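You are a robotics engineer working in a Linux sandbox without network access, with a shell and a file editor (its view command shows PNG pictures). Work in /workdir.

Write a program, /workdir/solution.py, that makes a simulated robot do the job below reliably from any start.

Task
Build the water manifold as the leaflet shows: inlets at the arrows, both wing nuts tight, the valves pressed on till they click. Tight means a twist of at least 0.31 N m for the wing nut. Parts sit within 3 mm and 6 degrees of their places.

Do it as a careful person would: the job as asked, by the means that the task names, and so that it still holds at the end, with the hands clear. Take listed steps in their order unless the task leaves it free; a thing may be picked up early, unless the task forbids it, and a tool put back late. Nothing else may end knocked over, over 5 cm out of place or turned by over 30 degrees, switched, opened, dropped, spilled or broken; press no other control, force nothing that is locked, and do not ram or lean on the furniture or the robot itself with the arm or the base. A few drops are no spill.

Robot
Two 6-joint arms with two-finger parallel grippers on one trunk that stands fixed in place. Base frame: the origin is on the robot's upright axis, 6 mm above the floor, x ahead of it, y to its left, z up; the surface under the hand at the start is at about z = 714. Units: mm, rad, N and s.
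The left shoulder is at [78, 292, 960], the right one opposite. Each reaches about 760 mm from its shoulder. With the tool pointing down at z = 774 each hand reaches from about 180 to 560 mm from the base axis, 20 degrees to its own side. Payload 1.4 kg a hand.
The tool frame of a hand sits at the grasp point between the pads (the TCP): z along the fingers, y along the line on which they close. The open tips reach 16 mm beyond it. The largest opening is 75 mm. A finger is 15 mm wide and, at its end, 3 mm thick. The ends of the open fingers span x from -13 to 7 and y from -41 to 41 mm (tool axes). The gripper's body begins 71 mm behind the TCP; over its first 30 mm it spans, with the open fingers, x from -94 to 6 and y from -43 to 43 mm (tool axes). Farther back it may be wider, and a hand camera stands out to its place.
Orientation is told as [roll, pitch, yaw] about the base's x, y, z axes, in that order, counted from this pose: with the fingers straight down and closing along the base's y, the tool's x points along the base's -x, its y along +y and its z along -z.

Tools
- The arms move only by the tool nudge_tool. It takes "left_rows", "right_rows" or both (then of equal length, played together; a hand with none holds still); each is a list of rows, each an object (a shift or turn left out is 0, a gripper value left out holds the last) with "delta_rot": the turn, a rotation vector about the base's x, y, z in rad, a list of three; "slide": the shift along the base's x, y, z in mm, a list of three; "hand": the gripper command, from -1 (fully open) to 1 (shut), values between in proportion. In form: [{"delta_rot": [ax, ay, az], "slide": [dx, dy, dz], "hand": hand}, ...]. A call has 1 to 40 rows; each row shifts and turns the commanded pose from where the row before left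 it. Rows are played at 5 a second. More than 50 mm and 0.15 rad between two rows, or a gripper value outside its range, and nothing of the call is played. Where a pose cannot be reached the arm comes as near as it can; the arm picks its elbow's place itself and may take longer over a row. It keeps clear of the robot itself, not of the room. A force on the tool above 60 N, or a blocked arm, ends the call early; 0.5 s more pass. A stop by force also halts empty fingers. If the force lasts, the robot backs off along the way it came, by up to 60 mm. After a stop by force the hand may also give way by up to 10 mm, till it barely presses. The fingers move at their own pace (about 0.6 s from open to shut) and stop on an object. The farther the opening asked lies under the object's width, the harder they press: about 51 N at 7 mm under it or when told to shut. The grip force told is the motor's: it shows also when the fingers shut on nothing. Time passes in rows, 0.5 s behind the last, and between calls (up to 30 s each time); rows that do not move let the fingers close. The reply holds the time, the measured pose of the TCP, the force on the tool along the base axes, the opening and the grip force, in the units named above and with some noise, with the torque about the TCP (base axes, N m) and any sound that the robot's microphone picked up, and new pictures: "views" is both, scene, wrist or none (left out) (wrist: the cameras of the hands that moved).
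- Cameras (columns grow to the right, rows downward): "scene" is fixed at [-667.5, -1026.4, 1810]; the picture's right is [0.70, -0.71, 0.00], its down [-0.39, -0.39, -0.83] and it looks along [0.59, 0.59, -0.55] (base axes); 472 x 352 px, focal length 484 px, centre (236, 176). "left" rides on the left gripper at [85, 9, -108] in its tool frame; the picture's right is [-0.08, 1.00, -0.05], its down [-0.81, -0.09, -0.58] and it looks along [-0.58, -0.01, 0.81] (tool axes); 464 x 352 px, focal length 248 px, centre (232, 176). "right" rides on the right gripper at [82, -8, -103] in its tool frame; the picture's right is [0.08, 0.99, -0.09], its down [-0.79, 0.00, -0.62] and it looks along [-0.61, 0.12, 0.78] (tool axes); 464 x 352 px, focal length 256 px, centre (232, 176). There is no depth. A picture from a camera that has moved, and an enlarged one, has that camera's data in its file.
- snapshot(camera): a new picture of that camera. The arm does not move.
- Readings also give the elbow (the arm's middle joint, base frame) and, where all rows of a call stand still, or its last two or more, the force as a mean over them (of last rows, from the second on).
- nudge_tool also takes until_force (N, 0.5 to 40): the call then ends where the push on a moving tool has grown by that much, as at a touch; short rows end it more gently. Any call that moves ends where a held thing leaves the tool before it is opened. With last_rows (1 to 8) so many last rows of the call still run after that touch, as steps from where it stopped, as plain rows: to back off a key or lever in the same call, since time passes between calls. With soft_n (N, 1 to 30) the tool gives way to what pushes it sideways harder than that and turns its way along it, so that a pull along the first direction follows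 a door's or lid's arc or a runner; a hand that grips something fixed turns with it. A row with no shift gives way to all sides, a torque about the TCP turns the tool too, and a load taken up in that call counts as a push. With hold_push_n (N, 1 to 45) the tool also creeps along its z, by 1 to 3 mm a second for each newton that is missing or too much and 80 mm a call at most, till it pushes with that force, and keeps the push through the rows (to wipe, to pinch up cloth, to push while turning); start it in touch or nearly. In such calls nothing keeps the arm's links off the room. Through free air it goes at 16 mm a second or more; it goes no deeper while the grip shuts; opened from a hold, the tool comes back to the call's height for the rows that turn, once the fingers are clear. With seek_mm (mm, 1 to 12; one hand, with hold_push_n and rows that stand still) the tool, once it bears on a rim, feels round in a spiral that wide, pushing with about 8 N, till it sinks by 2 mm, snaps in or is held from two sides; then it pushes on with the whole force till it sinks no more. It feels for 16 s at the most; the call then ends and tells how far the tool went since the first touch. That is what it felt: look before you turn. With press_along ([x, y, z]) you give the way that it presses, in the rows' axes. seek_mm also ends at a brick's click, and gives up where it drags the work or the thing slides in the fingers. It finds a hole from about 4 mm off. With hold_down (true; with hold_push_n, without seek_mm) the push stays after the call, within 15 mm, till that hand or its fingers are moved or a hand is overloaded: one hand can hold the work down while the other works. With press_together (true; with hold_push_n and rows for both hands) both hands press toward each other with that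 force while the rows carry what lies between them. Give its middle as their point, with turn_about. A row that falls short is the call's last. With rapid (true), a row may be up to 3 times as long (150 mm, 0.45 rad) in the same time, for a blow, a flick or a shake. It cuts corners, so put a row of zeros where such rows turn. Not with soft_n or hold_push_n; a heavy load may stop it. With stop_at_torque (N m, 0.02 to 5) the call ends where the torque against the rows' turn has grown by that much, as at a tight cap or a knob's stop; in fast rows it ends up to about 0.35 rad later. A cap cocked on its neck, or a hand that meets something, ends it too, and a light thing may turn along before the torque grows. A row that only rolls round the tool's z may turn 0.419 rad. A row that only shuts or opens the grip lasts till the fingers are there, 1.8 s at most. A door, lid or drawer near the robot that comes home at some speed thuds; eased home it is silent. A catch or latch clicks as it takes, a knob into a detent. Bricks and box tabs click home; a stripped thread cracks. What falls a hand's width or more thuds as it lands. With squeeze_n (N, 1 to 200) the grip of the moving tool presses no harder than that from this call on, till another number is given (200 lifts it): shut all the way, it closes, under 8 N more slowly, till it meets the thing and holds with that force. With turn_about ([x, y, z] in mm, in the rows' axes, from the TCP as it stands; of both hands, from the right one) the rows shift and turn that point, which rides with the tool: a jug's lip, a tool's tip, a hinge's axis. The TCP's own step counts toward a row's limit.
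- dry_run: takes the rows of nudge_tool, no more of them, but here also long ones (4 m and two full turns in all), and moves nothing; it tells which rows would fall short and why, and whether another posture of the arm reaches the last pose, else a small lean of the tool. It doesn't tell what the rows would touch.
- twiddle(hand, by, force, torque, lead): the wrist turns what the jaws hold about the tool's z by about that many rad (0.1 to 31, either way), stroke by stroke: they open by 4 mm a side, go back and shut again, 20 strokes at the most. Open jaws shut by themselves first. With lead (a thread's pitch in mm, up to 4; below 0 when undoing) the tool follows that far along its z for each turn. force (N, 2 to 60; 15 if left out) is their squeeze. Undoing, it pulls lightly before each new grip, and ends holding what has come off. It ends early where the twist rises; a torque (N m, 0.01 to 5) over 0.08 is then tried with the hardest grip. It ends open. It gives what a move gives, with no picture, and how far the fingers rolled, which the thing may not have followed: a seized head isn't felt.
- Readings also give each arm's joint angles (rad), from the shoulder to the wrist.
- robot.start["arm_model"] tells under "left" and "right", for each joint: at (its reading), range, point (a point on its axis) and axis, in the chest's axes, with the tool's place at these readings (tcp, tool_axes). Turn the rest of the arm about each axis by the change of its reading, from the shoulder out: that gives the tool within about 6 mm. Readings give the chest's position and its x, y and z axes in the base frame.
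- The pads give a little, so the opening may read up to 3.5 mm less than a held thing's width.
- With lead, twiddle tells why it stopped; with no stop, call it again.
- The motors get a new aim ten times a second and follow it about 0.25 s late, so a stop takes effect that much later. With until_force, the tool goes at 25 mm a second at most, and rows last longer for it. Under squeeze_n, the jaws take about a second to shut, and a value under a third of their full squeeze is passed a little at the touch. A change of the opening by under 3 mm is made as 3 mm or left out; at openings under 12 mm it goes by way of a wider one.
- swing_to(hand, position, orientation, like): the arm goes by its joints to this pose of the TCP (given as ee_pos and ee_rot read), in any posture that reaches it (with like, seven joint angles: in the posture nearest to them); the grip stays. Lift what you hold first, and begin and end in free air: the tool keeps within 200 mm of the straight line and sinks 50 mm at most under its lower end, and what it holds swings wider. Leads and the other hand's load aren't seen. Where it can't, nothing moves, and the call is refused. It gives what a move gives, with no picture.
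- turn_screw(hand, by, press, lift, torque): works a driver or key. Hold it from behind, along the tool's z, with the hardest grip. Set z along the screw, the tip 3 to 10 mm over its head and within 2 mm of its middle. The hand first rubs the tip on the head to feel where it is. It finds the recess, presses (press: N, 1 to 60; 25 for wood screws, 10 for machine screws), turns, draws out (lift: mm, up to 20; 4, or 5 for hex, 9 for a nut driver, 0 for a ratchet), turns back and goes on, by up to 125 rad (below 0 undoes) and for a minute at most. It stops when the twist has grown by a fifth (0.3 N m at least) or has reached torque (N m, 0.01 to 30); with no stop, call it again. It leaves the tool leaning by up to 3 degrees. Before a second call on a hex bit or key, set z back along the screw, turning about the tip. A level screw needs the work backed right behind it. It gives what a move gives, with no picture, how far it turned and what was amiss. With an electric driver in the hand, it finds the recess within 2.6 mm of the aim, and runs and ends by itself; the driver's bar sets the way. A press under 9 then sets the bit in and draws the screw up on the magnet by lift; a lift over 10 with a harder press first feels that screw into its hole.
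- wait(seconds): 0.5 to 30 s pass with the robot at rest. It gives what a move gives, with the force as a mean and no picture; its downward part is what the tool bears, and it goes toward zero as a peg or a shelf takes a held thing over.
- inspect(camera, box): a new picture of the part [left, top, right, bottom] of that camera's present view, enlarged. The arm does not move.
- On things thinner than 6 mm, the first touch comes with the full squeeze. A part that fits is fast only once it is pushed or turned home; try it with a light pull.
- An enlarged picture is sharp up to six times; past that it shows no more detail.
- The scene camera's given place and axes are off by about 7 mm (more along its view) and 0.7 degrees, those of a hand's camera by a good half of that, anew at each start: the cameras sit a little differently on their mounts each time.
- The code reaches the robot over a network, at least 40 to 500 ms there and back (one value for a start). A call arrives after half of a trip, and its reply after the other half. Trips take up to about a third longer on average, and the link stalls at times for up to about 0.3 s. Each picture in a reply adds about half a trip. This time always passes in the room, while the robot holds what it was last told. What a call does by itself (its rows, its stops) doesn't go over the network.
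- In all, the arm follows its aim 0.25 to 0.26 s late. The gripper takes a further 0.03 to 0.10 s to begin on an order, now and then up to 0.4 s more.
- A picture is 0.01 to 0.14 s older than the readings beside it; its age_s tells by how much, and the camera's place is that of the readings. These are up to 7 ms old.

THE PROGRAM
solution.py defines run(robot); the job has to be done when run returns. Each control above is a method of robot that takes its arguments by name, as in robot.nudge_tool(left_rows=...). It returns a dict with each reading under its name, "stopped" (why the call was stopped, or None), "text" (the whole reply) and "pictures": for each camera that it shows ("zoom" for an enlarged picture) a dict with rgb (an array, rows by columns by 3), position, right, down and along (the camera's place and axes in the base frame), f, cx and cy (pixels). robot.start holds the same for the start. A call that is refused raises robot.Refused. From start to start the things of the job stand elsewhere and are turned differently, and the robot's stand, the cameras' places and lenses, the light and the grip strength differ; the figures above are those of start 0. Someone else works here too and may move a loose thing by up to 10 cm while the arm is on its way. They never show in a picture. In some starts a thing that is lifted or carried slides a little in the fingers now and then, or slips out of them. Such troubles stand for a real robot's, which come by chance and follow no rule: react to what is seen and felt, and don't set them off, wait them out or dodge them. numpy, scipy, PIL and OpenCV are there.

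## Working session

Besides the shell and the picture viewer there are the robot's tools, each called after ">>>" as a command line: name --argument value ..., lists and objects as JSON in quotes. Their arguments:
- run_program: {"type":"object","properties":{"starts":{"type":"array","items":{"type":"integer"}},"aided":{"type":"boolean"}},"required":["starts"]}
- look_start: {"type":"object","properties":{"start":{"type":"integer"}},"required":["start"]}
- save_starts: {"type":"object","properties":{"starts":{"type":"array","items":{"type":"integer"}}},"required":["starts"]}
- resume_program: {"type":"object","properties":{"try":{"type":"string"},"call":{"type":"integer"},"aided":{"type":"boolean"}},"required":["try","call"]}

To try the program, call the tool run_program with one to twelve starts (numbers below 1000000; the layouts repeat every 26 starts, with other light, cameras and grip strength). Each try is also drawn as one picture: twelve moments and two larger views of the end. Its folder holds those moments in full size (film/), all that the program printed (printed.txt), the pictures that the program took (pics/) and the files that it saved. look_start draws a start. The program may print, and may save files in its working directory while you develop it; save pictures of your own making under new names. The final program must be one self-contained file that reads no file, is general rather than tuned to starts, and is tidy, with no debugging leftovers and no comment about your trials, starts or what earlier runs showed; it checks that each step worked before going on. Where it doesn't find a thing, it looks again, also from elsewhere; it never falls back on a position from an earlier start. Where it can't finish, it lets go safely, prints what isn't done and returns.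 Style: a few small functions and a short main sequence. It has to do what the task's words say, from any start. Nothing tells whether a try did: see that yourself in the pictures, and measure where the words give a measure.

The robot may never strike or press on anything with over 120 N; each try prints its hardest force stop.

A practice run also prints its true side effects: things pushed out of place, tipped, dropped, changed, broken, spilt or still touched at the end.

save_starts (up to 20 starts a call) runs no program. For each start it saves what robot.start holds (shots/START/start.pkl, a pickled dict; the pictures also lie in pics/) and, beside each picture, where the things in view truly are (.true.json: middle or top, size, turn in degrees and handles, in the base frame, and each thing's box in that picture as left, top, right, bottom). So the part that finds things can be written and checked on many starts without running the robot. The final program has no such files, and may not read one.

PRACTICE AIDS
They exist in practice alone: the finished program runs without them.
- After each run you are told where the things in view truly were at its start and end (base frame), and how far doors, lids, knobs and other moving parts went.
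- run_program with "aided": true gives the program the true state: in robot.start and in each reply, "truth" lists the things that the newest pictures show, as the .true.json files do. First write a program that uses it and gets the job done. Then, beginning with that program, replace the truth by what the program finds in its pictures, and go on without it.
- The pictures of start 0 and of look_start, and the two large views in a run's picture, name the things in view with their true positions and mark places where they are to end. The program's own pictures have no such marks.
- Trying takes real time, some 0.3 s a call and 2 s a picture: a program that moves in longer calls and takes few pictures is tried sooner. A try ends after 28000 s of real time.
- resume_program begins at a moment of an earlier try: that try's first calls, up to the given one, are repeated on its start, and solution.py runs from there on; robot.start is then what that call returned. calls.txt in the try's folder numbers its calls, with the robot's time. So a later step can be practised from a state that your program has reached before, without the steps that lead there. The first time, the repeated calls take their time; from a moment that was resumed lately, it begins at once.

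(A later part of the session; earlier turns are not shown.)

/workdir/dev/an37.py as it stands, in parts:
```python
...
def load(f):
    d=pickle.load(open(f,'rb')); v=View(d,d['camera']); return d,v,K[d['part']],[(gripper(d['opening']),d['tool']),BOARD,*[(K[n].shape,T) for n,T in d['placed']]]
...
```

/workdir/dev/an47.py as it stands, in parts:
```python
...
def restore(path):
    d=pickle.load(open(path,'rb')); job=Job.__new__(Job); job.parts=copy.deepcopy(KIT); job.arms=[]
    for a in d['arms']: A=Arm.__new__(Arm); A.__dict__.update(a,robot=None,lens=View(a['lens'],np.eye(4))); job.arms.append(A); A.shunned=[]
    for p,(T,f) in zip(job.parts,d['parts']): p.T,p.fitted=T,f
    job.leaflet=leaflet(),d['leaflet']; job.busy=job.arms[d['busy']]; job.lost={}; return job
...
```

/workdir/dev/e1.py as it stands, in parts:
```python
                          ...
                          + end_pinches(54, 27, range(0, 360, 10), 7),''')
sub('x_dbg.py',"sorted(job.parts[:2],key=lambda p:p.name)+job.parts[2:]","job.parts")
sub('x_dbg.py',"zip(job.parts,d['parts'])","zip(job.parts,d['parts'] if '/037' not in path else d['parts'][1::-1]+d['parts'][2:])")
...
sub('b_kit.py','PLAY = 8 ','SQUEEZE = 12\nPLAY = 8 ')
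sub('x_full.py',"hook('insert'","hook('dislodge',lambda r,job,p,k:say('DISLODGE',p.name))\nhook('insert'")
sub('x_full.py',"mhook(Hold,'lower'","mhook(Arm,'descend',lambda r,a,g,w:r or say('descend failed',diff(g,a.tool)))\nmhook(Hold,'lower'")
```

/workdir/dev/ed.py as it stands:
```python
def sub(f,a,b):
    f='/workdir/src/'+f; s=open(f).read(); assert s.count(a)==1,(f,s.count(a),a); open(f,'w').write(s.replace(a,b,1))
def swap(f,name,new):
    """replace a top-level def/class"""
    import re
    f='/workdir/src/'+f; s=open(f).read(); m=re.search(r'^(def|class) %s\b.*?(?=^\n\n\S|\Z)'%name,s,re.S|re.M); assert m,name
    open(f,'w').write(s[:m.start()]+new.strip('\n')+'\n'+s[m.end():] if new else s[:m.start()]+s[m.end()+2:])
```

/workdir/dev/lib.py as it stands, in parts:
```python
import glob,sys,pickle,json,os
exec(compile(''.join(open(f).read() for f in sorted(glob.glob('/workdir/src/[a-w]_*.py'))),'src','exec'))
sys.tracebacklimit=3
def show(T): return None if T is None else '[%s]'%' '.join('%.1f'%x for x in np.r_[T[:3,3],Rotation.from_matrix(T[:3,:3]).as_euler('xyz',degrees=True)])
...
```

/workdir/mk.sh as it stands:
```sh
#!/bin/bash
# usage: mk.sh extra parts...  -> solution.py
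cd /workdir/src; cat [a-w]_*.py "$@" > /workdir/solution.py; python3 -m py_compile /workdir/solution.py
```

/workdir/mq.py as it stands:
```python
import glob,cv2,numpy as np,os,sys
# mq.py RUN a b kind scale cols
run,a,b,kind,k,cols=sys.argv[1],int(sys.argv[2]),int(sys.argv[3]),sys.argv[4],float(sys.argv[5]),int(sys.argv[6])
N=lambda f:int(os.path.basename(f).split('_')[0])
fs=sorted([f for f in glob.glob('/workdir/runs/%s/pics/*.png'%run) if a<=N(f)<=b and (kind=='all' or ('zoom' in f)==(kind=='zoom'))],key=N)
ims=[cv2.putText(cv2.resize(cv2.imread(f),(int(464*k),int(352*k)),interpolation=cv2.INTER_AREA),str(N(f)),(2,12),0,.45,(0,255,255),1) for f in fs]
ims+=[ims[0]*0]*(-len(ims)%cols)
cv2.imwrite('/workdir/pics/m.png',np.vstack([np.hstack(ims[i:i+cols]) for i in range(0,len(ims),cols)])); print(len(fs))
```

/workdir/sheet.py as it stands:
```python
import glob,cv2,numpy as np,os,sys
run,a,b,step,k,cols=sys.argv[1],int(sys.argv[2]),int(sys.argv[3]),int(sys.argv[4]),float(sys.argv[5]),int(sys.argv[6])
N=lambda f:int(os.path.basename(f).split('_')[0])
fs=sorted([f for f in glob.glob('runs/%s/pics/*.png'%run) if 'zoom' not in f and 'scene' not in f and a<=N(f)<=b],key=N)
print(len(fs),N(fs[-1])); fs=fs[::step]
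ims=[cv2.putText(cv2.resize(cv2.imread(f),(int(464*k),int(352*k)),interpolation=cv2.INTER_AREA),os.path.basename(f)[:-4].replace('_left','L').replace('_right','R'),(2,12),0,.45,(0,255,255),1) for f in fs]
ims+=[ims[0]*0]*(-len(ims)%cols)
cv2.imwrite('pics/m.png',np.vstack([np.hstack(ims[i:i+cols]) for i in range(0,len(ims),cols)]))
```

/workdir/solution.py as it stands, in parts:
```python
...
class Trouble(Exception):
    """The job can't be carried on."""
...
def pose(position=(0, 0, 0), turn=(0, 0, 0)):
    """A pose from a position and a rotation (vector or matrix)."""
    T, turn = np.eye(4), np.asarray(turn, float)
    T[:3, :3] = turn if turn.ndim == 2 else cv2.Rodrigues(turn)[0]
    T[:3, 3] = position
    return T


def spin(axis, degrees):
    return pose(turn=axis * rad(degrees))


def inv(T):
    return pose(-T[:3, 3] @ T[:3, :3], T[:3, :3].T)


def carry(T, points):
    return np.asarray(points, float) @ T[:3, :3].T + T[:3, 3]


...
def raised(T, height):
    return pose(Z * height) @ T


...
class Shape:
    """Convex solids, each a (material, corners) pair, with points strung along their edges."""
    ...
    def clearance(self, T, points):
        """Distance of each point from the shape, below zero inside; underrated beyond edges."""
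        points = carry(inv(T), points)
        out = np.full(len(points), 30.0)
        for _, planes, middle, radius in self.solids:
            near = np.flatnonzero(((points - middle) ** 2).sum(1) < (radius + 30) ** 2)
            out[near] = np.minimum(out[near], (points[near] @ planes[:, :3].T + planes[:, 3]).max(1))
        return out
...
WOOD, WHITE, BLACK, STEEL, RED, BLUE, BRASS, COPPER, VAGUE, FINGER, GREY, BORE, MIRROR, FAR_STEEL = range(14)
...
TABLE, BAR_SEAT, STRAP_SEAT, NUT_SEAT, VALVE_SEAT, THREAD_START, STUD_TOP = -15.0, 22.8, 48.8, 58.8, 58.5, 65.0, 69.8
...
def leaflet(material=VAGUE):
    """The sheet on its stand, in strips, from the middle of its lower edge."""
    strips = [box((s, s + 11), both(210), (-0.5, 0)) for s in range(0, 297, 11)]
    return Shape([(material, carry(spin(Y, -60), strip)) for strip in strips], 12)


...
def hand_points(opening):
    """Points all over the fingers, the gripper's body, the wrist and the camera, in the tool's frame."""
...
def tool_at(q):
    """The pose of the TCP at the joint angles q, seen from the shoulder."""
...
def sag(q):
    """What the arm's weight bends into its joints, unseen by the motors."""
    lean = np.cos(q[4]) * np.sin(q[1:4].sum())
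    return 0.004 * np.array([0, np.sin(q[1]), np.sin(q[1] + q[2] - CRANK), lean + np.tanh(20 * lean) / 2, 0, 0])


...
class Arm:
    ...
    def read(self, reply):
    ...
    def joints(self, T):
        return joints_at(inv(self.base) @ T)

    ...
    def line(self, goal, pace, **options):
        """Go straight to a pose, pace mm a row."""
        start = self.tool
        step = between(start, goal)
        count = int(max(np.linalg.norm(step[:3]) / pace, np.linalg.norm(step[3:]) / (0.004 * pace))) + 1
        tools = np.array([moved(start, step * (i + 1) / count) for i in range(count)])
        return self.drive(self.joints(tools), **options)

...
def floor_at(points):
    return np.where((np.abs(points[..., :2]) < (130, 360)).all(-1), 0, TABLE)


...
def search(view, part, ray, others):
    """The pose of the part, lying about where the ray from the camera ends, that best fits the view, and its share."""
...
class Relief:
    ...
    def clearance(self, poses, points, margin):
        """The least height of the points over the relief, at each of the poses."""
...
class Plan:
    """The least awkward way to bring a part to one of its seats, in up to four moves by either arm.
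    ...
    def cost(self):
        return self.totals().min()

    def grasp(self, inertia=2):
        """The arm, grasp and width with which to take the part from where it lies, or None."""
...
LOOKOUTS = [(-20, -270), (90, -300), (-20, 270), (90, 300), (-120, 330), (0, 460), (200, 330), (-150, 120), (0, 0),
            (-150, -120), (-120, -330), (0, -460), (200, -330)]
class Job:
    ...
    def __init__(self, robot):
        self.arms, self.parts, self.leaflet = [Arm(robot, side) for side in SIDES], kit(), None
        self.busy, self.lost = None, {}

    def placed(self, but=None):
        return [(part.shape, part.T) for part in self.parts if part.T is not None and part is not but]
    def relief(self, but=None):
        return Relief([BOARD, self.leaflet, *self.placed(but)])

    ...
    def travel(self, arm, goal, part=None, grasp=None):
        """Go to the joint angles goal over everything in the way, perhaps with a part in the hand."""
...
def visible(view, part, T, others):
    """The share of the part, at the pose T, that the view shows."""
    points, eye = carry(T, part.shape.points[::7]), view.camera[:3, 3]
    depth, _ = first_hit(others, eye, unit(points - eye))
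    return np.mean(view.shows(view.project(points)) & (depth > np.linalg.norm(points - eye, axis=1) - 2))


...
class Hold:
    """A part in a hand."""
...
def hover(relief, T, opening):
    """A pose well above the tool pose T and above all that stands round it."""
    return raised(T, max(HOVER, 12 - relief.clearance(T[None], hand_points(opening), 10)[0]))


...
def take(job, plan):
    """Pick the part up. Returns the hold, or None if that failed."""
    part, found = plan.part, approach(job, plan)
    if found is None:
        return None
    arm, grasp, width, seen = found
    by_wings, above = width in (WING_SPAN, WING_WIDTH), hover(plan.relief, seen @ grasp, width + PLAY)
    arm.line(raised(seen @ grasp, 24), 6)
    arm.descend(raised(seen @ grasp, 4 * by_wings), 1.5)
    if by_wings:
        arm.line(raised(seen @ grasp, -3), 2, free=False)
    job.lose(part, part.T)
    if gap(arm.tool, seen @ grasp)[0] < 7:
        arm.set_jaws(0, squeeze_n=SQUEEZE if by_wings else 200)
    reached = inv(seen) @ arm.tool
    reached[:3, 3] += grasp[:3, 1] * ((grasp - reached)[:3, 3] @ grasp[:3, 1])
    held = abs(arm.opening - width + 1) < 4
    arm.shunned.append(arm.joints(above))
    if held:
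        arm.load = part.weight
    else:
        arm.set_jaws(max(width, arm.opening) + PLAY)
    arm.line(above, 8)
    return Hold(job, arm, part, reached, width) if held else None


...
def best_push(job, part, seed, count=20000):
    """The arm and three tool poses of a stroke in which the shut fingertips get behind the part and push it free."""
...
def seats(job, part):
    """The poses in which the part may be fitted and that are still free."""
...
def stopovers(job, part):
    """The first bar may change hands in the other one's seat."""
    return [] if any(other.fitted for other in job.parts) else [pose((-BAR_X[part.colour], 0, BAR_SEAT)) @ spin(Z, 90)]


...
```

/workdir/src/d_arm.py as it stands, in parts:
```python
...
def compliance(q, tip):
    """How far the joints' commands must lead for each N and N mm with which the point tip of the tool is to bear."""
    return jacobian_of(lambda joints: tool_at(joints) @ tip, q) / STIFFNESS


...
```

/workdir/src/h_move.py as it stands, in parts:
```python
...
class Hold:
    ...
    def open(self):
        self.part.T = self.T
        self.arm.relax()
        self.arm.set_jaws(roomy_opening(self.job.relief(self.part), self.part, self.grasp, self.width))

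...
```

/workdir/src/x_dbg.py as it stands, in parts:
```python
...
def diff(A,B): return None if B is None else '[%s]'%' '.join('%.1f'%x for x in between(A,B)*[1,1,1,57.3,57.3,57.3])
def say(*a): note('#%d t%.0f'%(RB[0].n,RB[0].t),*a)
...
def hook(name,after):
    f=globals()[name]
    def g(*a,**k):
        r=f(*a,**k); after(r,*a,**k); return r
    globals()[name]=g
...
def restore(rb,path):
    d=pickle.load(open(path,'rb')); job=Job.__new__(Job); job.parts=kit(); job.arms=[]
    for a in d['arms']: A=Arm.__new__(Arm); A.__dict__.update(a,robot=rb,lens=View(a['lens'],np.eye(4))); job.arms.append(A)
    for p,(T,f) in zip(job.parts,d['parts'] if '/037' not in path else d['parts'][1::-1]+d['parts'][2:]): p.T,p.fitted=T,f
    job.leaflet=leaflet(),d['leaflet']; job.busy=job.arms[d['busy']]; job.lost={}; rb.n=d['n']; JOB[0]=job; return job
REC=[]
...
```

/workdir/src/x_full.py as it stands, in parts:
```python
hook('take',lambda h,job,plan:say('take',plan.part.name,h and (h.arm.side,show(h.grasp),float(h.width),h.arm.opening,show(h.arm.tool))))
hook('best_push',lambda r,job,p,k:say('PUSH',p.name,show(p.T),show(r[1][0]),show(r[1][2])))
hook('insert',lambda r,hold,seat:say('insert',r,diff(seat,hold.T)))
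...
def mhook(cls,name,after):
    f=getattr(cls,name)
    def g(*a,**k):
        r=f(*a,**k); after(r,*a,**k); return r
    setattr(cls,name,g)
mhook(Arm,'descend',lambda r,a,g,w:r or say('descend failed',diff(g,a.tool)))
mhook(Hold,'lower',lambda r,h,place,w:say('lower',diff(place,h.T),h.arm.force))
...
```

```bash
cd /workdir && awk '/    def learn/{s=1;next} s&&/    def /{p=1} /    def picture/{exit} p' solution.py | grep -v '^$'; cat runs/054_*/notes.txt runs/06[01]*/notes.txt | python3 -c "
import sys,re
L=sys.stdin.read().split('\n'); out=[]
for i,l in enumerate(L):
    m=re.search(r'take (red|blue) bar \(.*\[([^\]]*)\].\)',l)
    if m:
        for k in L[i+1:i+5]:
            r=re.search(r'refit \w+ bar \[([^\]]*)\]',k)
            if r: out.append(round(float(r[1].split()[2])));break
print(sorted(out))"
```

```text
    def play(self, aims, hand=None, **options):
        """Send the commanded pose through aims. Tells whether all rows were played."""
        rows, stride = [], 3 if options.get("rapid") else 1
        for aim in aims:
            step = between(self.aim, aim)
            count = int(max(np.linalg.norm(step[:3]) / 48, np.linalg.norm(step[3:]) / 0.145) / stride) + 1
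            rows += [{"slide": (step[:3] / count).tolist(), "delta_rot": (step[3:] / count).tolist()}] * count
            self.aim = aim
        if hand is not None:
            rows[0] = dict(rows[0], hand=hand)
        for first in range(0, len(rows), 40):
            self.read(self.robot.nudge_tool(**{self.side + "_rows": rows[first:first + 40]}, **options))
            self.news = self.reply["text"]
            if self.reply["stopped"] or "out of reach" in self.news:
                self.relax()
                if "left the tool" in self.news:
                    raise Slipped
                return False
        return True
    def relax(self):
        """Command the very pose that the motors have reached."""
        position, orientation, like = (self.reply[self.side + key] for key in ("_ee_pos", "_ee_rot", "_joint angles"))
        self.aim = self.reading
        with contextlib.suppress(self.robot.Refused):
            self.read(self.robot.swing_to(hand=self.side, position=position, orientation=orientation, like=like))
    def drive(self, path, free=True, **options):
        """Follow a path of joint angles to a gentle stop, each joint commanded ahead by what it needs to get moving."""
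        start, aims, way = self.q, [], np.zeros(6)
        passed, (last, end) = start, [start, *path][-2:]
        for q in [*path[:-1], *(last + share * (end - last) for share in (0.6, 0.87, 1, 1))]:
            going = np.abs(q - passed) > 0.0008
            way, passed = np.where(going, np.sign(q - passed), way), np.where(going, q, passed)
            lead = way * np.where(way > 0, self.lead[1], self.lead[0])
            lift = self.load * compliance(q, np.eye(4))[2] if self.load else 0
            aims.append(tool_at(q + lead + lift - self.errors[6:12] - sag(q)))
        done = self.play(aims, **options)
        if done and free:
            self.adapt(way, start, end)
        return done
    def adapt(self, way, start, end):
        """Learn the joints' friction and the load from how far a move through free air fell short of its end."""
        own = (way > 0) * 1, range(6)
        lag, usual = self.lead[own] + way * (end - self.q), self.friction[own]
        went = way * (self.q - start) > 0.001
        self.friction[own] += 0.15 * went * (np.clip(lag, 0.6 * FRICTION[own], 1.5 * FRICTION[own]) - usual)
        self.load *= np.clip(1 - 20 * (end - self.q)[1], 0.7, 1.4)
        self.lead = np.where(way == 0, self.lead, 0.9 * self.friction)
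        stuck = (way != 0) & ~went
        self.lead[own] = np.clip(lag + 0.07 * usual * stuck, np.where(went, 0.7, 0.9) * usual, 1.5 * usual)
    def line(self, goal, pace, **options):
        """Go straight to a pose, pace mm a row."""
        start = self.tool
        step = between(start, goal)
        count = int(max(np.linalg.norm(step[:3]) / pace, np.linalg.norm(step[3:]) / (0.004 * pace))) + 1
        tools = np.array([moved(start, step * (i + 1) / count) for i in range(count)])
        return self.drive(self.joints(tools), **options)
    def move(self, goal):
        return self.drive(arc(self.q, goal))
    def descend(self, goal, within):
        """Come down to within so many mm of a pose; where the joints stick or slip too much, rise and try again."""
        for attempt in range(4):
            if attempt == 2:
                self.relax()
            if attempt:
                self.line(raised(goal, 12), 6)
            self.line(goal, 4)
            if gap(self.tool, goal)[0] < within + 0.3 * attempt:
                return True
        return False
    def bear(self, T, point, loads, **options):
        """With the tool at the pose T, bear on a point with one load after another (N and N mm)."""
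        q, turn = self.joints(T), np.kron(np.eye(2), self.base[:3, :3])
        return self.drive(q + loads @ turn @ compliance(q, inv(T) @ pose(point)), free=False, **options)
    def set_jaws(self, opening, **options):
        if abs(opening - self.opening) > 2:
            self.load = 0
            self.play([self.aim], hand=float(np.clip(1 - opening / 37.5, -1, 1)), **options)
[6, 6, 9, 11, 11, 12, 14, 15, 18, 19, 22, 23, 24, 24, 26, 29, 29, 29, 29, 30, 31, 32, 32, 34, 35, 37, 37, 38, 38, 39, 39, 40, 41, 42, 42, 43, 44, 44, 44, 44, 45, 45, 46, 46, 47, 47, 52, 55, 55, 56, 58, 58]
```

```bash
cd /workdir/dev && cat > an52.py <<'E'
from an47 import *
np.set_printoptions(precision=2,suppress=True,linewidth=200)
job=restore('/workdir/runs/060_start33/d/cp_0.pkl'); p=job.parts[0]
pl=Plan(job.arms,p,job.relief(p),seats(job,p),stopovers(job,p),200); arm,g,w=pl.grasp(); job.busy=arm; arm.opening=30
T0=p.T; p.T=None
for h in (4,25,45):
    q=arm.joints(raised(T0@g,h)); arm.slack=0; arm.motors=q-arm.errors[6:12]-sag(q)
    def drive(path,**o):
        tools=np.array([arm.base@tool_at(k) for k in path]); pts=np.vstack([hand_points(30),carry(inv(g),p.shape.points[::7])])
        print('h',h,'q',q,'\n clear20',pl.relief.clearance(tools,pts,20).round().astype(int),'\n clear1 ',pl.relief.clearance(tools,pts,1).round().astype(int),'\n z',(tools@inv(g))[:,2,3].round().astype(int),'\n y',(tools@inv(g))[:,1,3].round().astype(int),'\n elbow',np.array(path)[:12,2]); return True
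    arm.drive=drive
    job.travel(arm,arm.joints(hover(pl.relief,pl.places[1]@g,w)),p,g)
E
python3 an52.py; grep -n "CRANK *=" ../solution.py; grep -n "CRANK" ../solution.py | head -2; cd ..; python3 sheet.py 062_start634340 380 9999 1 0.42 10
```

```text
h 4 q [ 0.87  1.36  0.65  0.52 -0.51  0.61] 
 clear20 [-1 11 23 36 48 66 72 78 82 59 48 49 50 44 45 41 38 35 35 35 33 31 28 32 23 11] 
 clear1  [ 7 19 31 44 56 67 75 81 86 89 71 53 69 69 48 63 41 59 57 36 55 52 49 43 33 21] 
 z [ 16  28  40  53  65  76  86  95 102 108 113 117 120 122 122 122 121 119 116 113 109 103  97  89  80  68] 
 y [205 205 205 206 204 199 190 179 166 151 136 119 103  87  72  58  45  35  26  18  12   7   4   1   0   0] 
 elbow [0.64 0.63 0.61 0.62 0.63 0.64 0.67 0.7  0.73 0.76 0.8  0.85]
h 25 q [ 0.87  1.33  0.63  0.57 -0.51  0.61] 
 clear20 [20 33 45 63 69 76 80 57 46 47 48 46 44 40 37 35 35 34 33 31 27 32 23 11] 
 clear1  [28 41 53 64 72 79 84 87 69 51 67 67 46 62 40 58 56 36 55 52 49 43 33 21] 
 z [ 37  50  62  73  83  92 100 106 111 115 118 120 121 121 120 118 116 112 108 103  97  89  80  68] 
 y [205 206 204 199 190 179 166 152 136 119 103  87  72  58  46  35  26  18  12   7   4   1   0   0] 
 elbow [0.62 0.62 0.63 0.65 0.67 0.7  0.73 0.77 0.81 0.85 0.89 0.93]
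h 45 q [ 0.87  1.3   0.6   0.62 -0.51  0.61] 
 clear20 [41 53 71 76 83 86 63 51 52 51 47 47 43 39 36 36 35 34 31 28 32 23 11] 
 clear1  [48 60 71 79 86 90 93 75 56 71 71 50 65 43 60 58 37 55 52 49 43 33 21] 
 z [ 58  70  81  90  99 106 112 117 120 123 124 124 124 122 120 117 113 109 104  97  89  80  68] 
 y [206 204 198 190 179 166 151 135 119 103  87  72  58  45  35  26  18  12   7   4   1   0   0] 
 elbow [0.61 0.62 0.64 0.66 0.69 0.72 0.76 0.8  0.84 0.88 0.93 0.97]
503:UPPER_ARM, FOREARM, CRANK, WRIST_LINK = 264.0, 252.2, 0.2405, 74.5
522:    return np.stack([np.arctan2(ahead[..., 1], ahead[..., 0]), shoulder, bend + CRANK, link - shoulder - bend - CRANK,
17 564
```

View /workdir/pics/m.png

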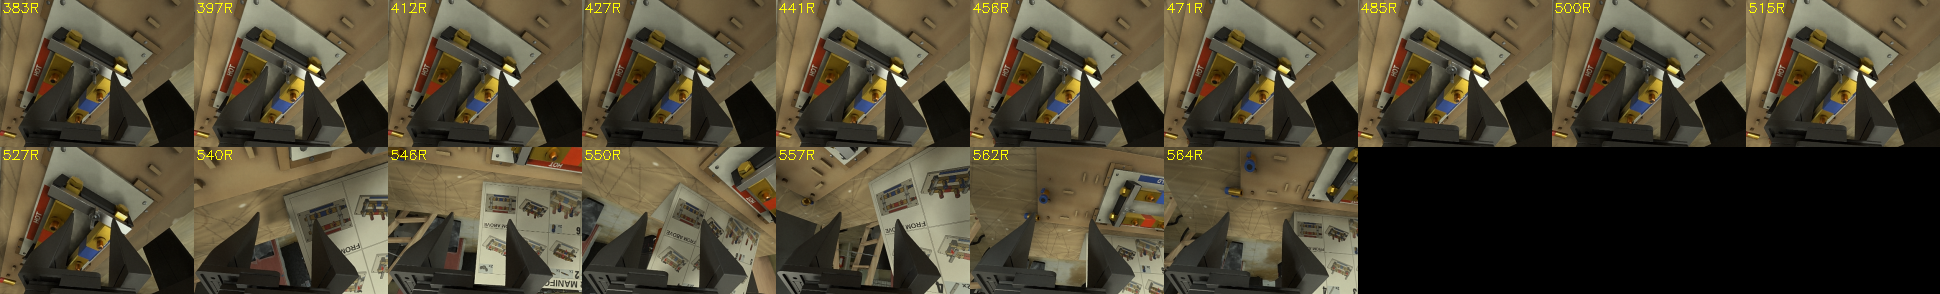

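```bash
cd /workdir && python3 mq.py 062_start634340 540 566 zoom 0.42 10 && cp pics/m.png pics/m1.png && python3 sheet.py 062_start643763 1235 9999 3 0.42 10 && python3 -c "
import cv2,numpy as np
cv2.imwrite('pics/m.png',np.vstack([cv2.imread('pics/m1.png'),cv2.imread('pics/m.png')]))"; sed -n '/^def take_stock/,/^class Hold/p;/^def hindrance/,/^def deliver/p;/^def spots/,/^def merit/p' solution.py | grep -v '^$'
```

```text
14
21 1524
def spots(view, part, known):
    """Pixels where a patch of the part's colour lies and none of the known things accounts for it.
    Only a part that has gone astray near the backboard is looked for on it, too.
    """
    middle = np.array([-100, 110, 150])
    usual = (cv2.medianBlur(np.clip(view.tones * 60 + middle, 0, 255).astype(np.uint8), 51) - middle) / 60
    contrast, blue = view.tones - usual, view.tones[..., 2] > 0.3
    greyer = (contrast[..., 2] > 0.17) | (contrast[..., 2] - contrast[..., 1] > 0.2)
    mask = {RED: contrast[..., 1] > 0.55, BLUE: blue, STEEL: greyer & ~blue}[part.colour]
    def upon(grounds, mask):
        pixels, left = np.argwhere(mask)[:, ::-1], np.zeros(mask.shape, np.uint8)
        free = (np.abs(on_level(view, pixels, 0)[:, :2] - (60, 0)) < (275, 570)).all(1)
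        for shift in ((0, 0), (3, 0), (-3, 0), (0, 3), (0, -3)):
            free &= np.isin(first_hit(known, view.camera[:3, 3], view.rays(pixels + shift))[1], grounds)
        left[tuple(pixels[free, ::-1].T)] = 1
        return left
    if not part.astray:
        return patches(upon(WOOD, mask), 20)
    if part.colour != STEEL:
        return patches(upon((WOOD, WHITE, BLACK, BRASS, STEEL, MIRROR), mask), 20)
    edges = upon(WHITE, np.hypot(*view.slopes)[..., 0] > 0.06)
    return patches(upon(WOOD, mask) | cv2.morphologyEx(edges, cv2.MORPH_CLOSE, np.ones((9, 9))), 20)
def merit(view, shape, T, share, others):
def take_stock(job, arm):
    """Forget the loose parts that are no longer where the camera should see them, and look for all that are missing."""
    view = job.look(arm, job.placed())
    hand = gripper(arm.opening, margin=2), arm.tool
    for part in job.parts:
        if part.T is not None and not part.fitted:
            others = [hand, BOARD, *job.placed(part)]
            if visible(view, part, part.T, others) > 0.8 and refit(view, part, part.T, others, [np.eye(4)]) is None:
                part.T = None
    for name in ("red bar", "blue bar", "red valve", "blue valve", "strap", "wing nut"):
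        tried = []
        while missing := [part for part in job.parts if part.name == name and part.T is None]:
            part, others = max(missing, key=lambda part: part.astray), [hand, BOARD, job.leaflet, *job.placed()]
            fresh = [s for s in spots(view, part, others) if all(np.linalg.norm(s - t) > 5 for t in tried)]
            if not fresh or len(tried) > 4:
                break
            tried.append(fresh[0])
            close = arm.picture(on_level(view, fresh[0], 10), 60 + 1.3 * part.size)
            T, share = search(close, part, view.rays(fresh[0]), others)
            if share > part.share and visible(close, part, T, others) > (0.85 if "bar" in name else 0.7):
                part.T = grounded(part, squared(part, T, Z))
def look_at(job, x, y, yaw=0):
    arm = min(job.arms, key=lambda arm: np.linalg.norm(arm.base[:2, 3] - (x, y)) - 60 * (arm is job.busy))
    job.travel(arm, lookout(arm, (x, y, 0), 360 - abs(yaw), yaw))
    take_stock(job, arm)
def survey(job, enough):
    """Look for the parts just lost where they were last, then all over the table until enough() are found."""
    while job.lost:
        part, place = job.lost.popitem()
        for yaw in (0, 60, -60):
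            if part.T is None:
                look_at(job, *place, yaw)
    for yaw, place in itertools.product((0, -60, 60), LOOKOUTS):
        if enough():
            return
        look_at(job, *place, yaw)
# ---------------------------------------------------------------- taking and putting down
class Hold:
def hindrance(part, relief, way):
    """How ill it would suit to push the part 30 mm that way: into things, next to them, or away from the robot."""
    at = np.array([carry(pose(way * length) @ part.T, part.shape.points[::5]) for length in (4, 9, 15, 22, 30)])
    blocked, hemmed = relief.under(at, 0) > at[..., 2] + 2, relief.under(at[-1], 14) > at[-1, :, 2] + 2
    falls = at[..., 0].min() < TABLE_EDGE + 20
    return 30 * blocked.mean() + 10 * hemmed.mean() + 30 * falls + way[0] * max(part.T[0, 3], 20) / 20
def best_push(job, part, seed, count=20000):
    """The arm and three tool poses of a stroke in which the shut fingertips get behind the part and push it free."""
    random, points, relief = np.random.default_rng(seed), carry(part.T, part.shape.points[::3]), job.relief(part)
    ways = np.array([spin(Z, yaw)[:3, 0] for yaw in range(0, 360, 15)])
    turns = np.array([spin(Z, side) @ spin(Y, -lean) @ leaning(yaw, 0) @ pose(-16 * Z)
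                      for side in (-30, 0, 30) for lean in range(0, 57, 8) for yaw in range(-120, 121, 15)])
    index, bend, target = random.integers(24, size=count), random.integers(-3, 4, count), random.choice(points, count)
    inward, onward, offsets = ways[(index + bend) % 24], ways[index], points - target[:, None]
    lane = np.abs(np.vecdot(offsets, np.cross(Z, inward)[:, None])) < 5
    target += inward * np.where(lane & (offsets[..., 2] > -1), np.vecdot(offsets, inward[:, None]), 0).min(1)[:, None]
    tools = np.array([random.choice(turns, count)] * 3)
    tools[..., :3, 3] += target + [-random.uniform(6, 20, (count, 1)) * inward, 2 * inward, 2 * inward + 22 * onward]
    hindered = np.array([hindrance(part, relief, way) for way in ways])[index]
    off_centre = np.abs(np.cross(onward, points.mean(0) - target)[:, 2])
    glancing = np.maximum(8 - (lane * offsets[..., 2]).max(1), 0)
    stages = [(job.relief(), raised(tools[0], 12)), *((relief, stage) for stage in raised(tools, -1))]
    awkward = np.array([sum(awkwardness(arm, *stage, SHUT) for stage in stages) for arm in job.arms])
    cost = hindered + np.abs(bend) / 8 + off_centre / 4 + glancing + awkward / 3
    arm, best = np.unravel_index(cost.argmin(), cost.shape)
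    if cost.min() == np.inf:
        raise Trouble(f"a {part.name} lies out of reach")
    return job.arms[arm], tools[:, best]
def dislodge(job, plan, attempt):
    """Push a part that lies too far off or too close to something, unless a closer look shows that it can be taken."""
    part, before = plan.part, carry(plan.part.T, plan.part.middle)
    arm, tools = best_push(job, part, attempt)
    job.travel(arm, arm.joints(hover(job.relief(), tools[0], 75)))
    seen = locate(job, arm, part)
    if seen is None or plan.grasp() is not None or np.linalg.norm(carry(seen, part.middle) - before) > 12:
        return
    first, middle, last = pose(carry(seen, part.middle) - before) @ tools
    arm.set_jaws(0, squeeze_n=200)
    arm.line(raised(first, 25), 6)
    arm.descend(first, 2)
    for tool in (middle, last):
        arm.line(tool, 3, free=False)
    arm.line(hover(plan.relief, arm.tool, 75), 8)
    arm.set_jaws(75)
    job.lose(part, arm.tool)
def deliver(plan, hold):
```

View /workdir/pics/m.png

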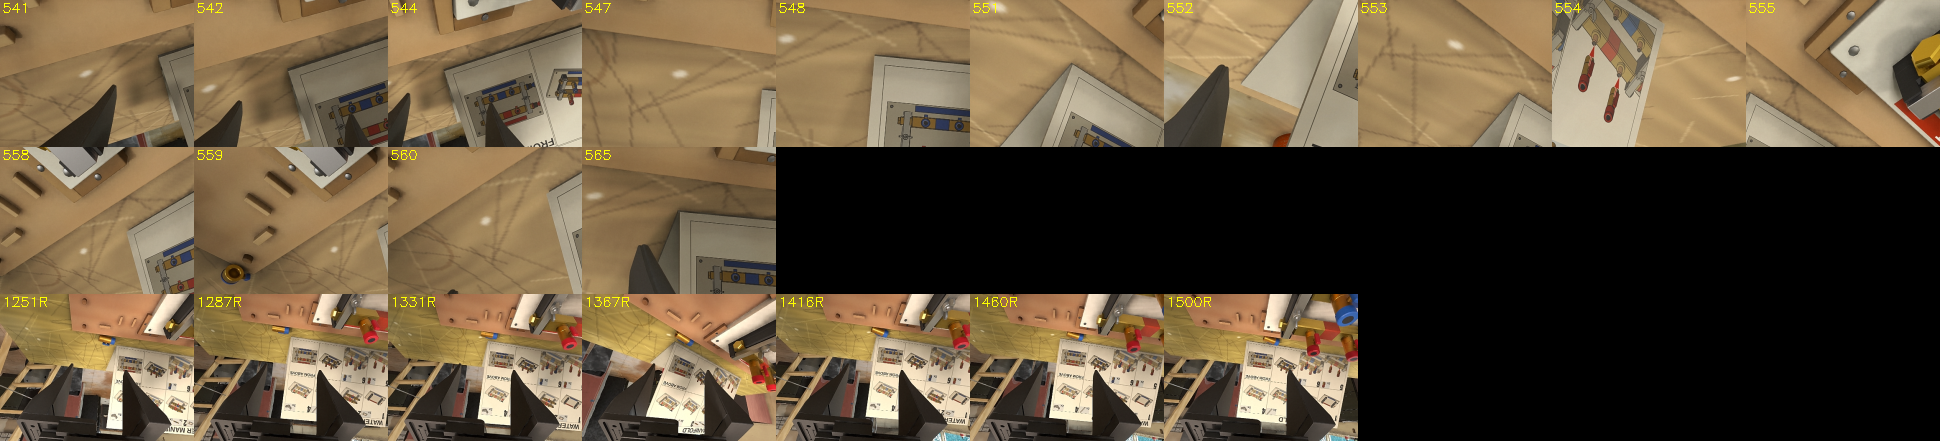

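```bash
cd /workdir && sed -n '/^def fixtures/,/^def leaning/p;/^def floor_at/,/^def spots/p' solution.py | grep -v '^$' | head -24; grep -n "^TABLE_EDGE\|^JOB_BOARD\|^DECK" solution.py; cd dev && cat > an53.py <<'E'
from an47 import *
job=restore('/workdir/runs/054_start159/d/cp_9.pkl'); p=[p for p in job.parts if not p.fitted][0]
print(p.name,show(p.T),[show(a.base) for a in job.arms],show(job.leaflet[1]))
pl=Plan(job.arms,p,job.relief(p),seats(job,p),[],300)
edge=max(x for x in range(60,200) if floor_at(np.array([[x,-200.,0]]))[0]==0); print('edge',edge)
for dx,yaws in ((15,(90,-90)),(24,(60,120,-60,-120)),(32,(0,30,90,150,180))):
  for yaw in yaws:
    row=[]
    for y in range(-100,-461,-40):
        p.T=raised(pose((edge+dx,y,0))@spin(Z,yaw)@p.stances[1],TABLE); p.T[:2,3]+=(edge+dx,y)-carry(p.T,27*Z)[:2]
        row.append('%4.0f'%pl.cost())
    print(dx,'%4d'%yaw,*row)
E
python3 an53.py
```

```text
def fixtures():
    """The job board with its cleats, guides, rails and pegs."""
    solids = [box(both(130), both(360), (TABLE, 0))]
    for s, u in itertools.product(both(1), both(1)):
        solids += [box((u * 40, u * 102), (s * 100, s * 162), (0, 10)),
                   box((-4.5 + u * 62.5, 19.5 + u * 62.5), (s * 184, s * 226), (0, 9)),
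                   box((41 + u * 50, 49 + u * 50), (s * 245, s * 279), (0, 8)),
                   lathe([(6, 0), (6, 12)], 70 + u * 35, s * 320, 8), lathe([(2.5, 0), (2.5, 10)], -35, s * 320, 8)]
    return Shape([(WOOD, corners) for corners in solids], 100)
def leaflet(material=VAGUE):
    """The sheet on its stand, in strips, from the middle of its lower edge."""
    strips = [box((s, s + 11), both(210), (-0.5, 0)) for s in range(0, 297, 11)]
    return Shape([(material, carry(spin(Y, -60), strip)) for strip in strips], 12)
def leaning(yaw, lean):
def floor_at(points):
    return np.where((np.abs(points[..., :2]) < (130, 360)).all(-1), 0, TABLE)
def near_board(point, margin):
    return (np.abs(point[:2]) - margin < (90, 150)).all()
def spots(view, part, known):
blue valve [172.6 -362.9 -4.3 -86.7 16.3 -17.4] ['[-451.7 291.4 225.0 0.1 -0.5 -6.2]', '[-503.6 -315.7 222.9 -0.4 -0.4 -6.9]'] [181.7 4.0 -7.6 0.8 -0.0 -0.4]
edge 129
15   90  inf  inf  inf  inf  inf  inf  inf   15   18  inf
15  -90  inf  inf  inf  inf  inf   20   21  inf  inf  inf
24   60  inf  inf  inf  inf  inf  inf  inf  inf  inf  inf
24  120  inf  inf  inf  inf  inf  inf  inf  inf  inf  inf
24  -60  inf  inf  inf  inf  inf  inf  inf  inf  inf  inf
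24 -120  inf  inf  inf  inf  inf  inf  inf  inf  inf  inf
32    0  inf  inf  inf  inf  inf  inf  inf  inf   13   14
32   30  inf  inf  inf  inf  inf  inf  inf   13   14  inf
32   90  inf  inf  inf  inf  inf  inf  inf  inf  inf  inf
32  150  inf  inf  inf  inf  inf  inf  inf  inf  inf  inf
32  180  inf  inf  inf  inf  inf  inf  inf  inf   17   17
```

```bash
cd /workdir/dev && cat > an54.py <<'E'
from lib import *
import re
np.set_printoptions(precision=0,suppress=True,linewidth=200)
for d in sorted(glob.glob('/workdir/runs/06[01]_*')+glob.glob('/workdir/runs/054_*'))[::2]:
    rec={r['n']:r for r in pickle.load(open(d+'/d/rec.pkl','rb'))}; ns=sorted(rec)
    for l in open(d+'/notes.txt'):
        m=re.match(r'#(\d+) \S+ take (red|blue) bar \(',l)
        if m:
            i=max(k for k,n in enumerate(ns) if n<=int(m[1])); a,b,c=rec[ns[i-1]],rec[ns[i]],rec[ns[i+1]]
            print(d[14:],b['side'][0],b['ok'],'rise %.0f'%(b['tool']-a['tool'])[2,3],'lag',1000*(b['cmd']-b['q'])[1:4],'perN',np.round(1000*compliance(b['q'],np.eye(4))[2][1:4],1).tolist(),'moved',1000*(b['q']-a['q'])[1:4],'Fz %.0f'%b['F'][2])
E
python3 an54.py
```

```text
054_start156 r True rise 26 lag [-101.   -1.  -41.] perN [-6.7, -3.5, -3.0] moved [  10. -134.  184.] Fz -9
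054_start156 r True rise 37 lag [-61. -32.  43.] perN [-4.1, -2.1, 4.7] moved [-85. -32. 124.] Fz -8
054_start159 l True rise 24 lag [-81. -43.  49.] perN [-5.2, -2.3, 5.6] moved [-30. -40. 103.] Fz -10
054_start159 l True rise 28 lag [-73. -39. 104.] perN [-4.5, -1.5, 11.5] moved [-57.  -9.  62.] Fz -10
054_start159 r True rise 20 lag [-88. -49. -38.] perN [-5.9, -3.6, -7.2] moved [-57. -18. 152.] Fz -11
054_start162 l True rise 44 lag [-42. -26.  41.] perN [-4.0, -1.6, 9.5] moved [-89. -28. 137.] Fz -4
054_start162 l True rise 44 lag [-37. -26.  22.] perN [-3.7, -2.1, 1.5] moved [-124.  -31.  160.] Fz -5
054_start162 r True rise 41 lag [-45. -29.  24.] perN [-4.6, -2.2, 4.9] moved [-81. -38. 132.] Fz -5
054_start165 r True rise 38 lag [-69. -20.  13.] perN [-5.5, -2.6, 3.1] moved [-54. -55. 126.] Fz -6
054_start165 l True rise 36 lag [-66. -34.  -5.] perN [-6.1, -3.6, -5.9] moved [-65. -46. 130.] Fz -7
054_start165 l True rise 36 lag [-69. -25.  27.] perN [-5.4, -2.5, 4.4] moved [-60. -34. 115.] Fz -7
054_start165 l True rise 45 lag [-42. -23.  11.] perN [-3.6, -2.2, -0.4] moved [-146.  -27.  176.] Fz -6
054_start171 r True rise 45 lag [-77. -10. -14.] perN [-7.6, -4.5, -10.5] moved [ -32. -112.  123.] Fz -4
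054_start171 r True rise 47 lag [-46. -25.   1.] perN [-4.9, -3.2, -5.3] moved [-120.  -34.  140.] Fz -6
054_start171 r True rise 42 lag [-58. -23.  27.] perN [-5.1, -2.6, 3.4] moved [-73. -46. 129.] Fz -6
054_start175 l True rise 45 lag [-51. -22.  46.] perN [-4.7, -1.8, 9.9] moved [-57. -65. 150.] Fz -5
054_start175 r True rise 43 lag [-52. -27.  12.] perN [-5.1, -2.8, 0.5] moved [-72. -63. 144.] Fz -5
060_start117865 r True rise 12 lag [-83. -78.  -9.] perN [-7.5, -4.3, -9.2] moved [-23. -33. 104.] Fz -9
060_start117865 l True rise 25 lag [-86. -47.   4.] perN [-6.7, -4.1, -10.8] moved [-56. -18.  89.] Fz -10
060_start4167 r True rise 46 lag [-48. -57.   2.] perN [-7.7, -4.5, -10.8] moved [-66. -45.  92.] Fz -4
060_start4167 l True rise 41 lag [-57. -34. -12.] perN [-6.7, -4.2, -11.0] moved [-86. -24. 102.] Fz -5
061_start11 l True rise 38 lag [-49. -30.  75.] perN [-4.3, -1.7, 10.0] moved [-71. -33. 101.] Fz -7
061_start13 r True rise 36 lag [-83. -23. -39.] perN [-7.1, -4.0, -6.5] moved [-42. -76. 149.] Fz -8
061_start13 l True rise 32 lag [-68. -34.  36.] perN [-5.0, -2.5, 4.0] moved [-42. -58. 128.] Fz -9
061_start25 l True rise 18 lag [-90. -30. 123.] perN [-5.0, -2.0, 9.0] moved [-21. -49.  47.] Fz -11
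061_start4167 r True rise 40 lag [-71. -18. -22.] perN [-7.6, -4.4, -10.3] moved [-46. -69. 109.] Fz -5
061_start4167 l True rise 38 lag [-66. -26. -20.] perN [-6.6, -4.1, -10.8] moved [-78. -30. 112.] Fz -5
```

```bash
cd /workdir/dev && grep -n "def hindrance\|def take(\|def survey\|def install\|    def move(\|^class Job\|^LOOKOUTS" ../src/[a-w]_*.py && python3 - <<'E'
from ed import *
import glob,os
def S(old,new):
    f=[f for f in glob.glob('/workdir/src/[a-w]_*.py') if old in open(f).read()]; assert len(f)==1,(old,f); sub(os.path.basename(f[0]),old,new)
S('''    def descend(self, goal, within):
''','''    def rise(self, goal):
        """Go up to a pose, and again for as long as a load that is heavier than reckoned keeps the hand below it."""
        for _ in range(5):
            if not self.line(goal, 8) or self.tool[2, 3] > goal[2, 3] - 8:
                break

    def descend(self, goal, within):
''')
S('''    arm.line(above, 8)
    return Hold(''','''    arm.rise(above)
    return Hold(''')
S('''into things, next to them, or away from the robot."""
''','''into things, next to them, or away from the robot.

    From behind the job board, the way to the robot leads round the board's nearer end.
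    """
''')
S('''    return 30 * blocked.mean() + 10 * hemmed.mean() + 30 * falls + way[0] * max(part.T[0, 3], 20) / 20
''','''    x, y, _ = carry(part.T, part.middle)
    away = way[0] - 0.6 * way[1] * np.sign(y) * (x > 130 and abs(y) < 390)
    return 30 * blocked.mean() + 10 * hemmed.mean() + 30 * falls + away * max(x, 20) / 20
''')
S('''    if cost.min() == np.inf:
        raise Trouble(f"a {part.name} lies out of reach")
    return job.arms[arm], tools[:, best]
''','''    return (job.arms[arm], tools[:, best]) if cost.min() < np.inf else (None, None)
''')
S('''unless a closer look shows that it can be taken."""
''','''unless a closer look shows that it can be taken.

    What no finger can reach may not be the part at all, so the search for it goes on.
    """
''')
S('''    arm, tools = best_push(job, part, attempt)
''','''    arm, tools = best_push(job, part, attempt)
    if arm is None:
        part.T = None
        return
''')
S('''        self.busy, self.lost = None, {}
''','''        self.busy, self.lost = None, {}
        self.rounds = itertools.cycle(itertools.product((0, -60, 60), LOOKOUTS))
''')
S('''    for yaw, place in itertools.product((0, -60, 60), LOOKOUTS):
        if enough():
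            return
''','''    for _ in range(3 * len(LOOKOUTS)):
        if enough():
            return
        yaw, place = next(job.rounds)
''')
S('''then all over the table until enough() are found."""''','''then go on round the table until enough() are found."""''')
S('''            if share > part.share and visible(close, part, T, others) > (0.85 if "bar" in name else 0.7):
''','''            if part.colour == STEEL and Shape.clearance(*job.leaflet, carry(T, part.shape.points)).min() < 6:
                continue    # the leaflet's paper is as grey as steel
            if share > part.share and visible(close, part, T, others) > (0.85 if "bar" in name else 0.7):
''')
sub('x_full.py',"hook('best_push',lambda r,job,p,k:say('PUSH',p.name,show(p.T),show(r[1][0]),show(r[1][2])))","hook('best_push',lambda r,job,p,k:say('PUSH',p.name,show(p.T),r[0] and (show(r[1][0]),show(r[1][2]))))")
sub('x_full.py',"mhook(Arm,'descend'","mhook(Arm,'rise',lambda r,a,g:say('RISE',diff(g,a.tool),'load %.1f'%a.load))\nmhook(Arm,'descend'")
sub('x_dbg.py',"job.lost={}; rb.n","job.lost={}; job.rounds=itertools.cycle(itertools.product((0,-60,60),LOOKOUTS)); rb.n")
E
cd .. && ./mk.sh && awk 'length>120' solution.py | wc -l && cp solution.py old/solution_065.py && cp -r src old/src_065 && ./mk.sh x_dbg.py x_full.py
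```

```text
../src/d_arm.py:184:    def move(self, goal):
../src/g_job.py:5:LOOKOUTS = [(-20, -270), (90, -300), (-20, 270), (90, 300), (-120, 330), (0, 460), (200, 330), (-150, 120), (0, 0),
../src/g_job.py:9:class Job:
../src/g_job.py:149:def survey(job, enough):
../src/h_move.py:121:def take(job, plan):
../src/h_move.py:147:def hindrance(part, relief, way):
../src/h_move.py:381:def install(job, name):
0
```

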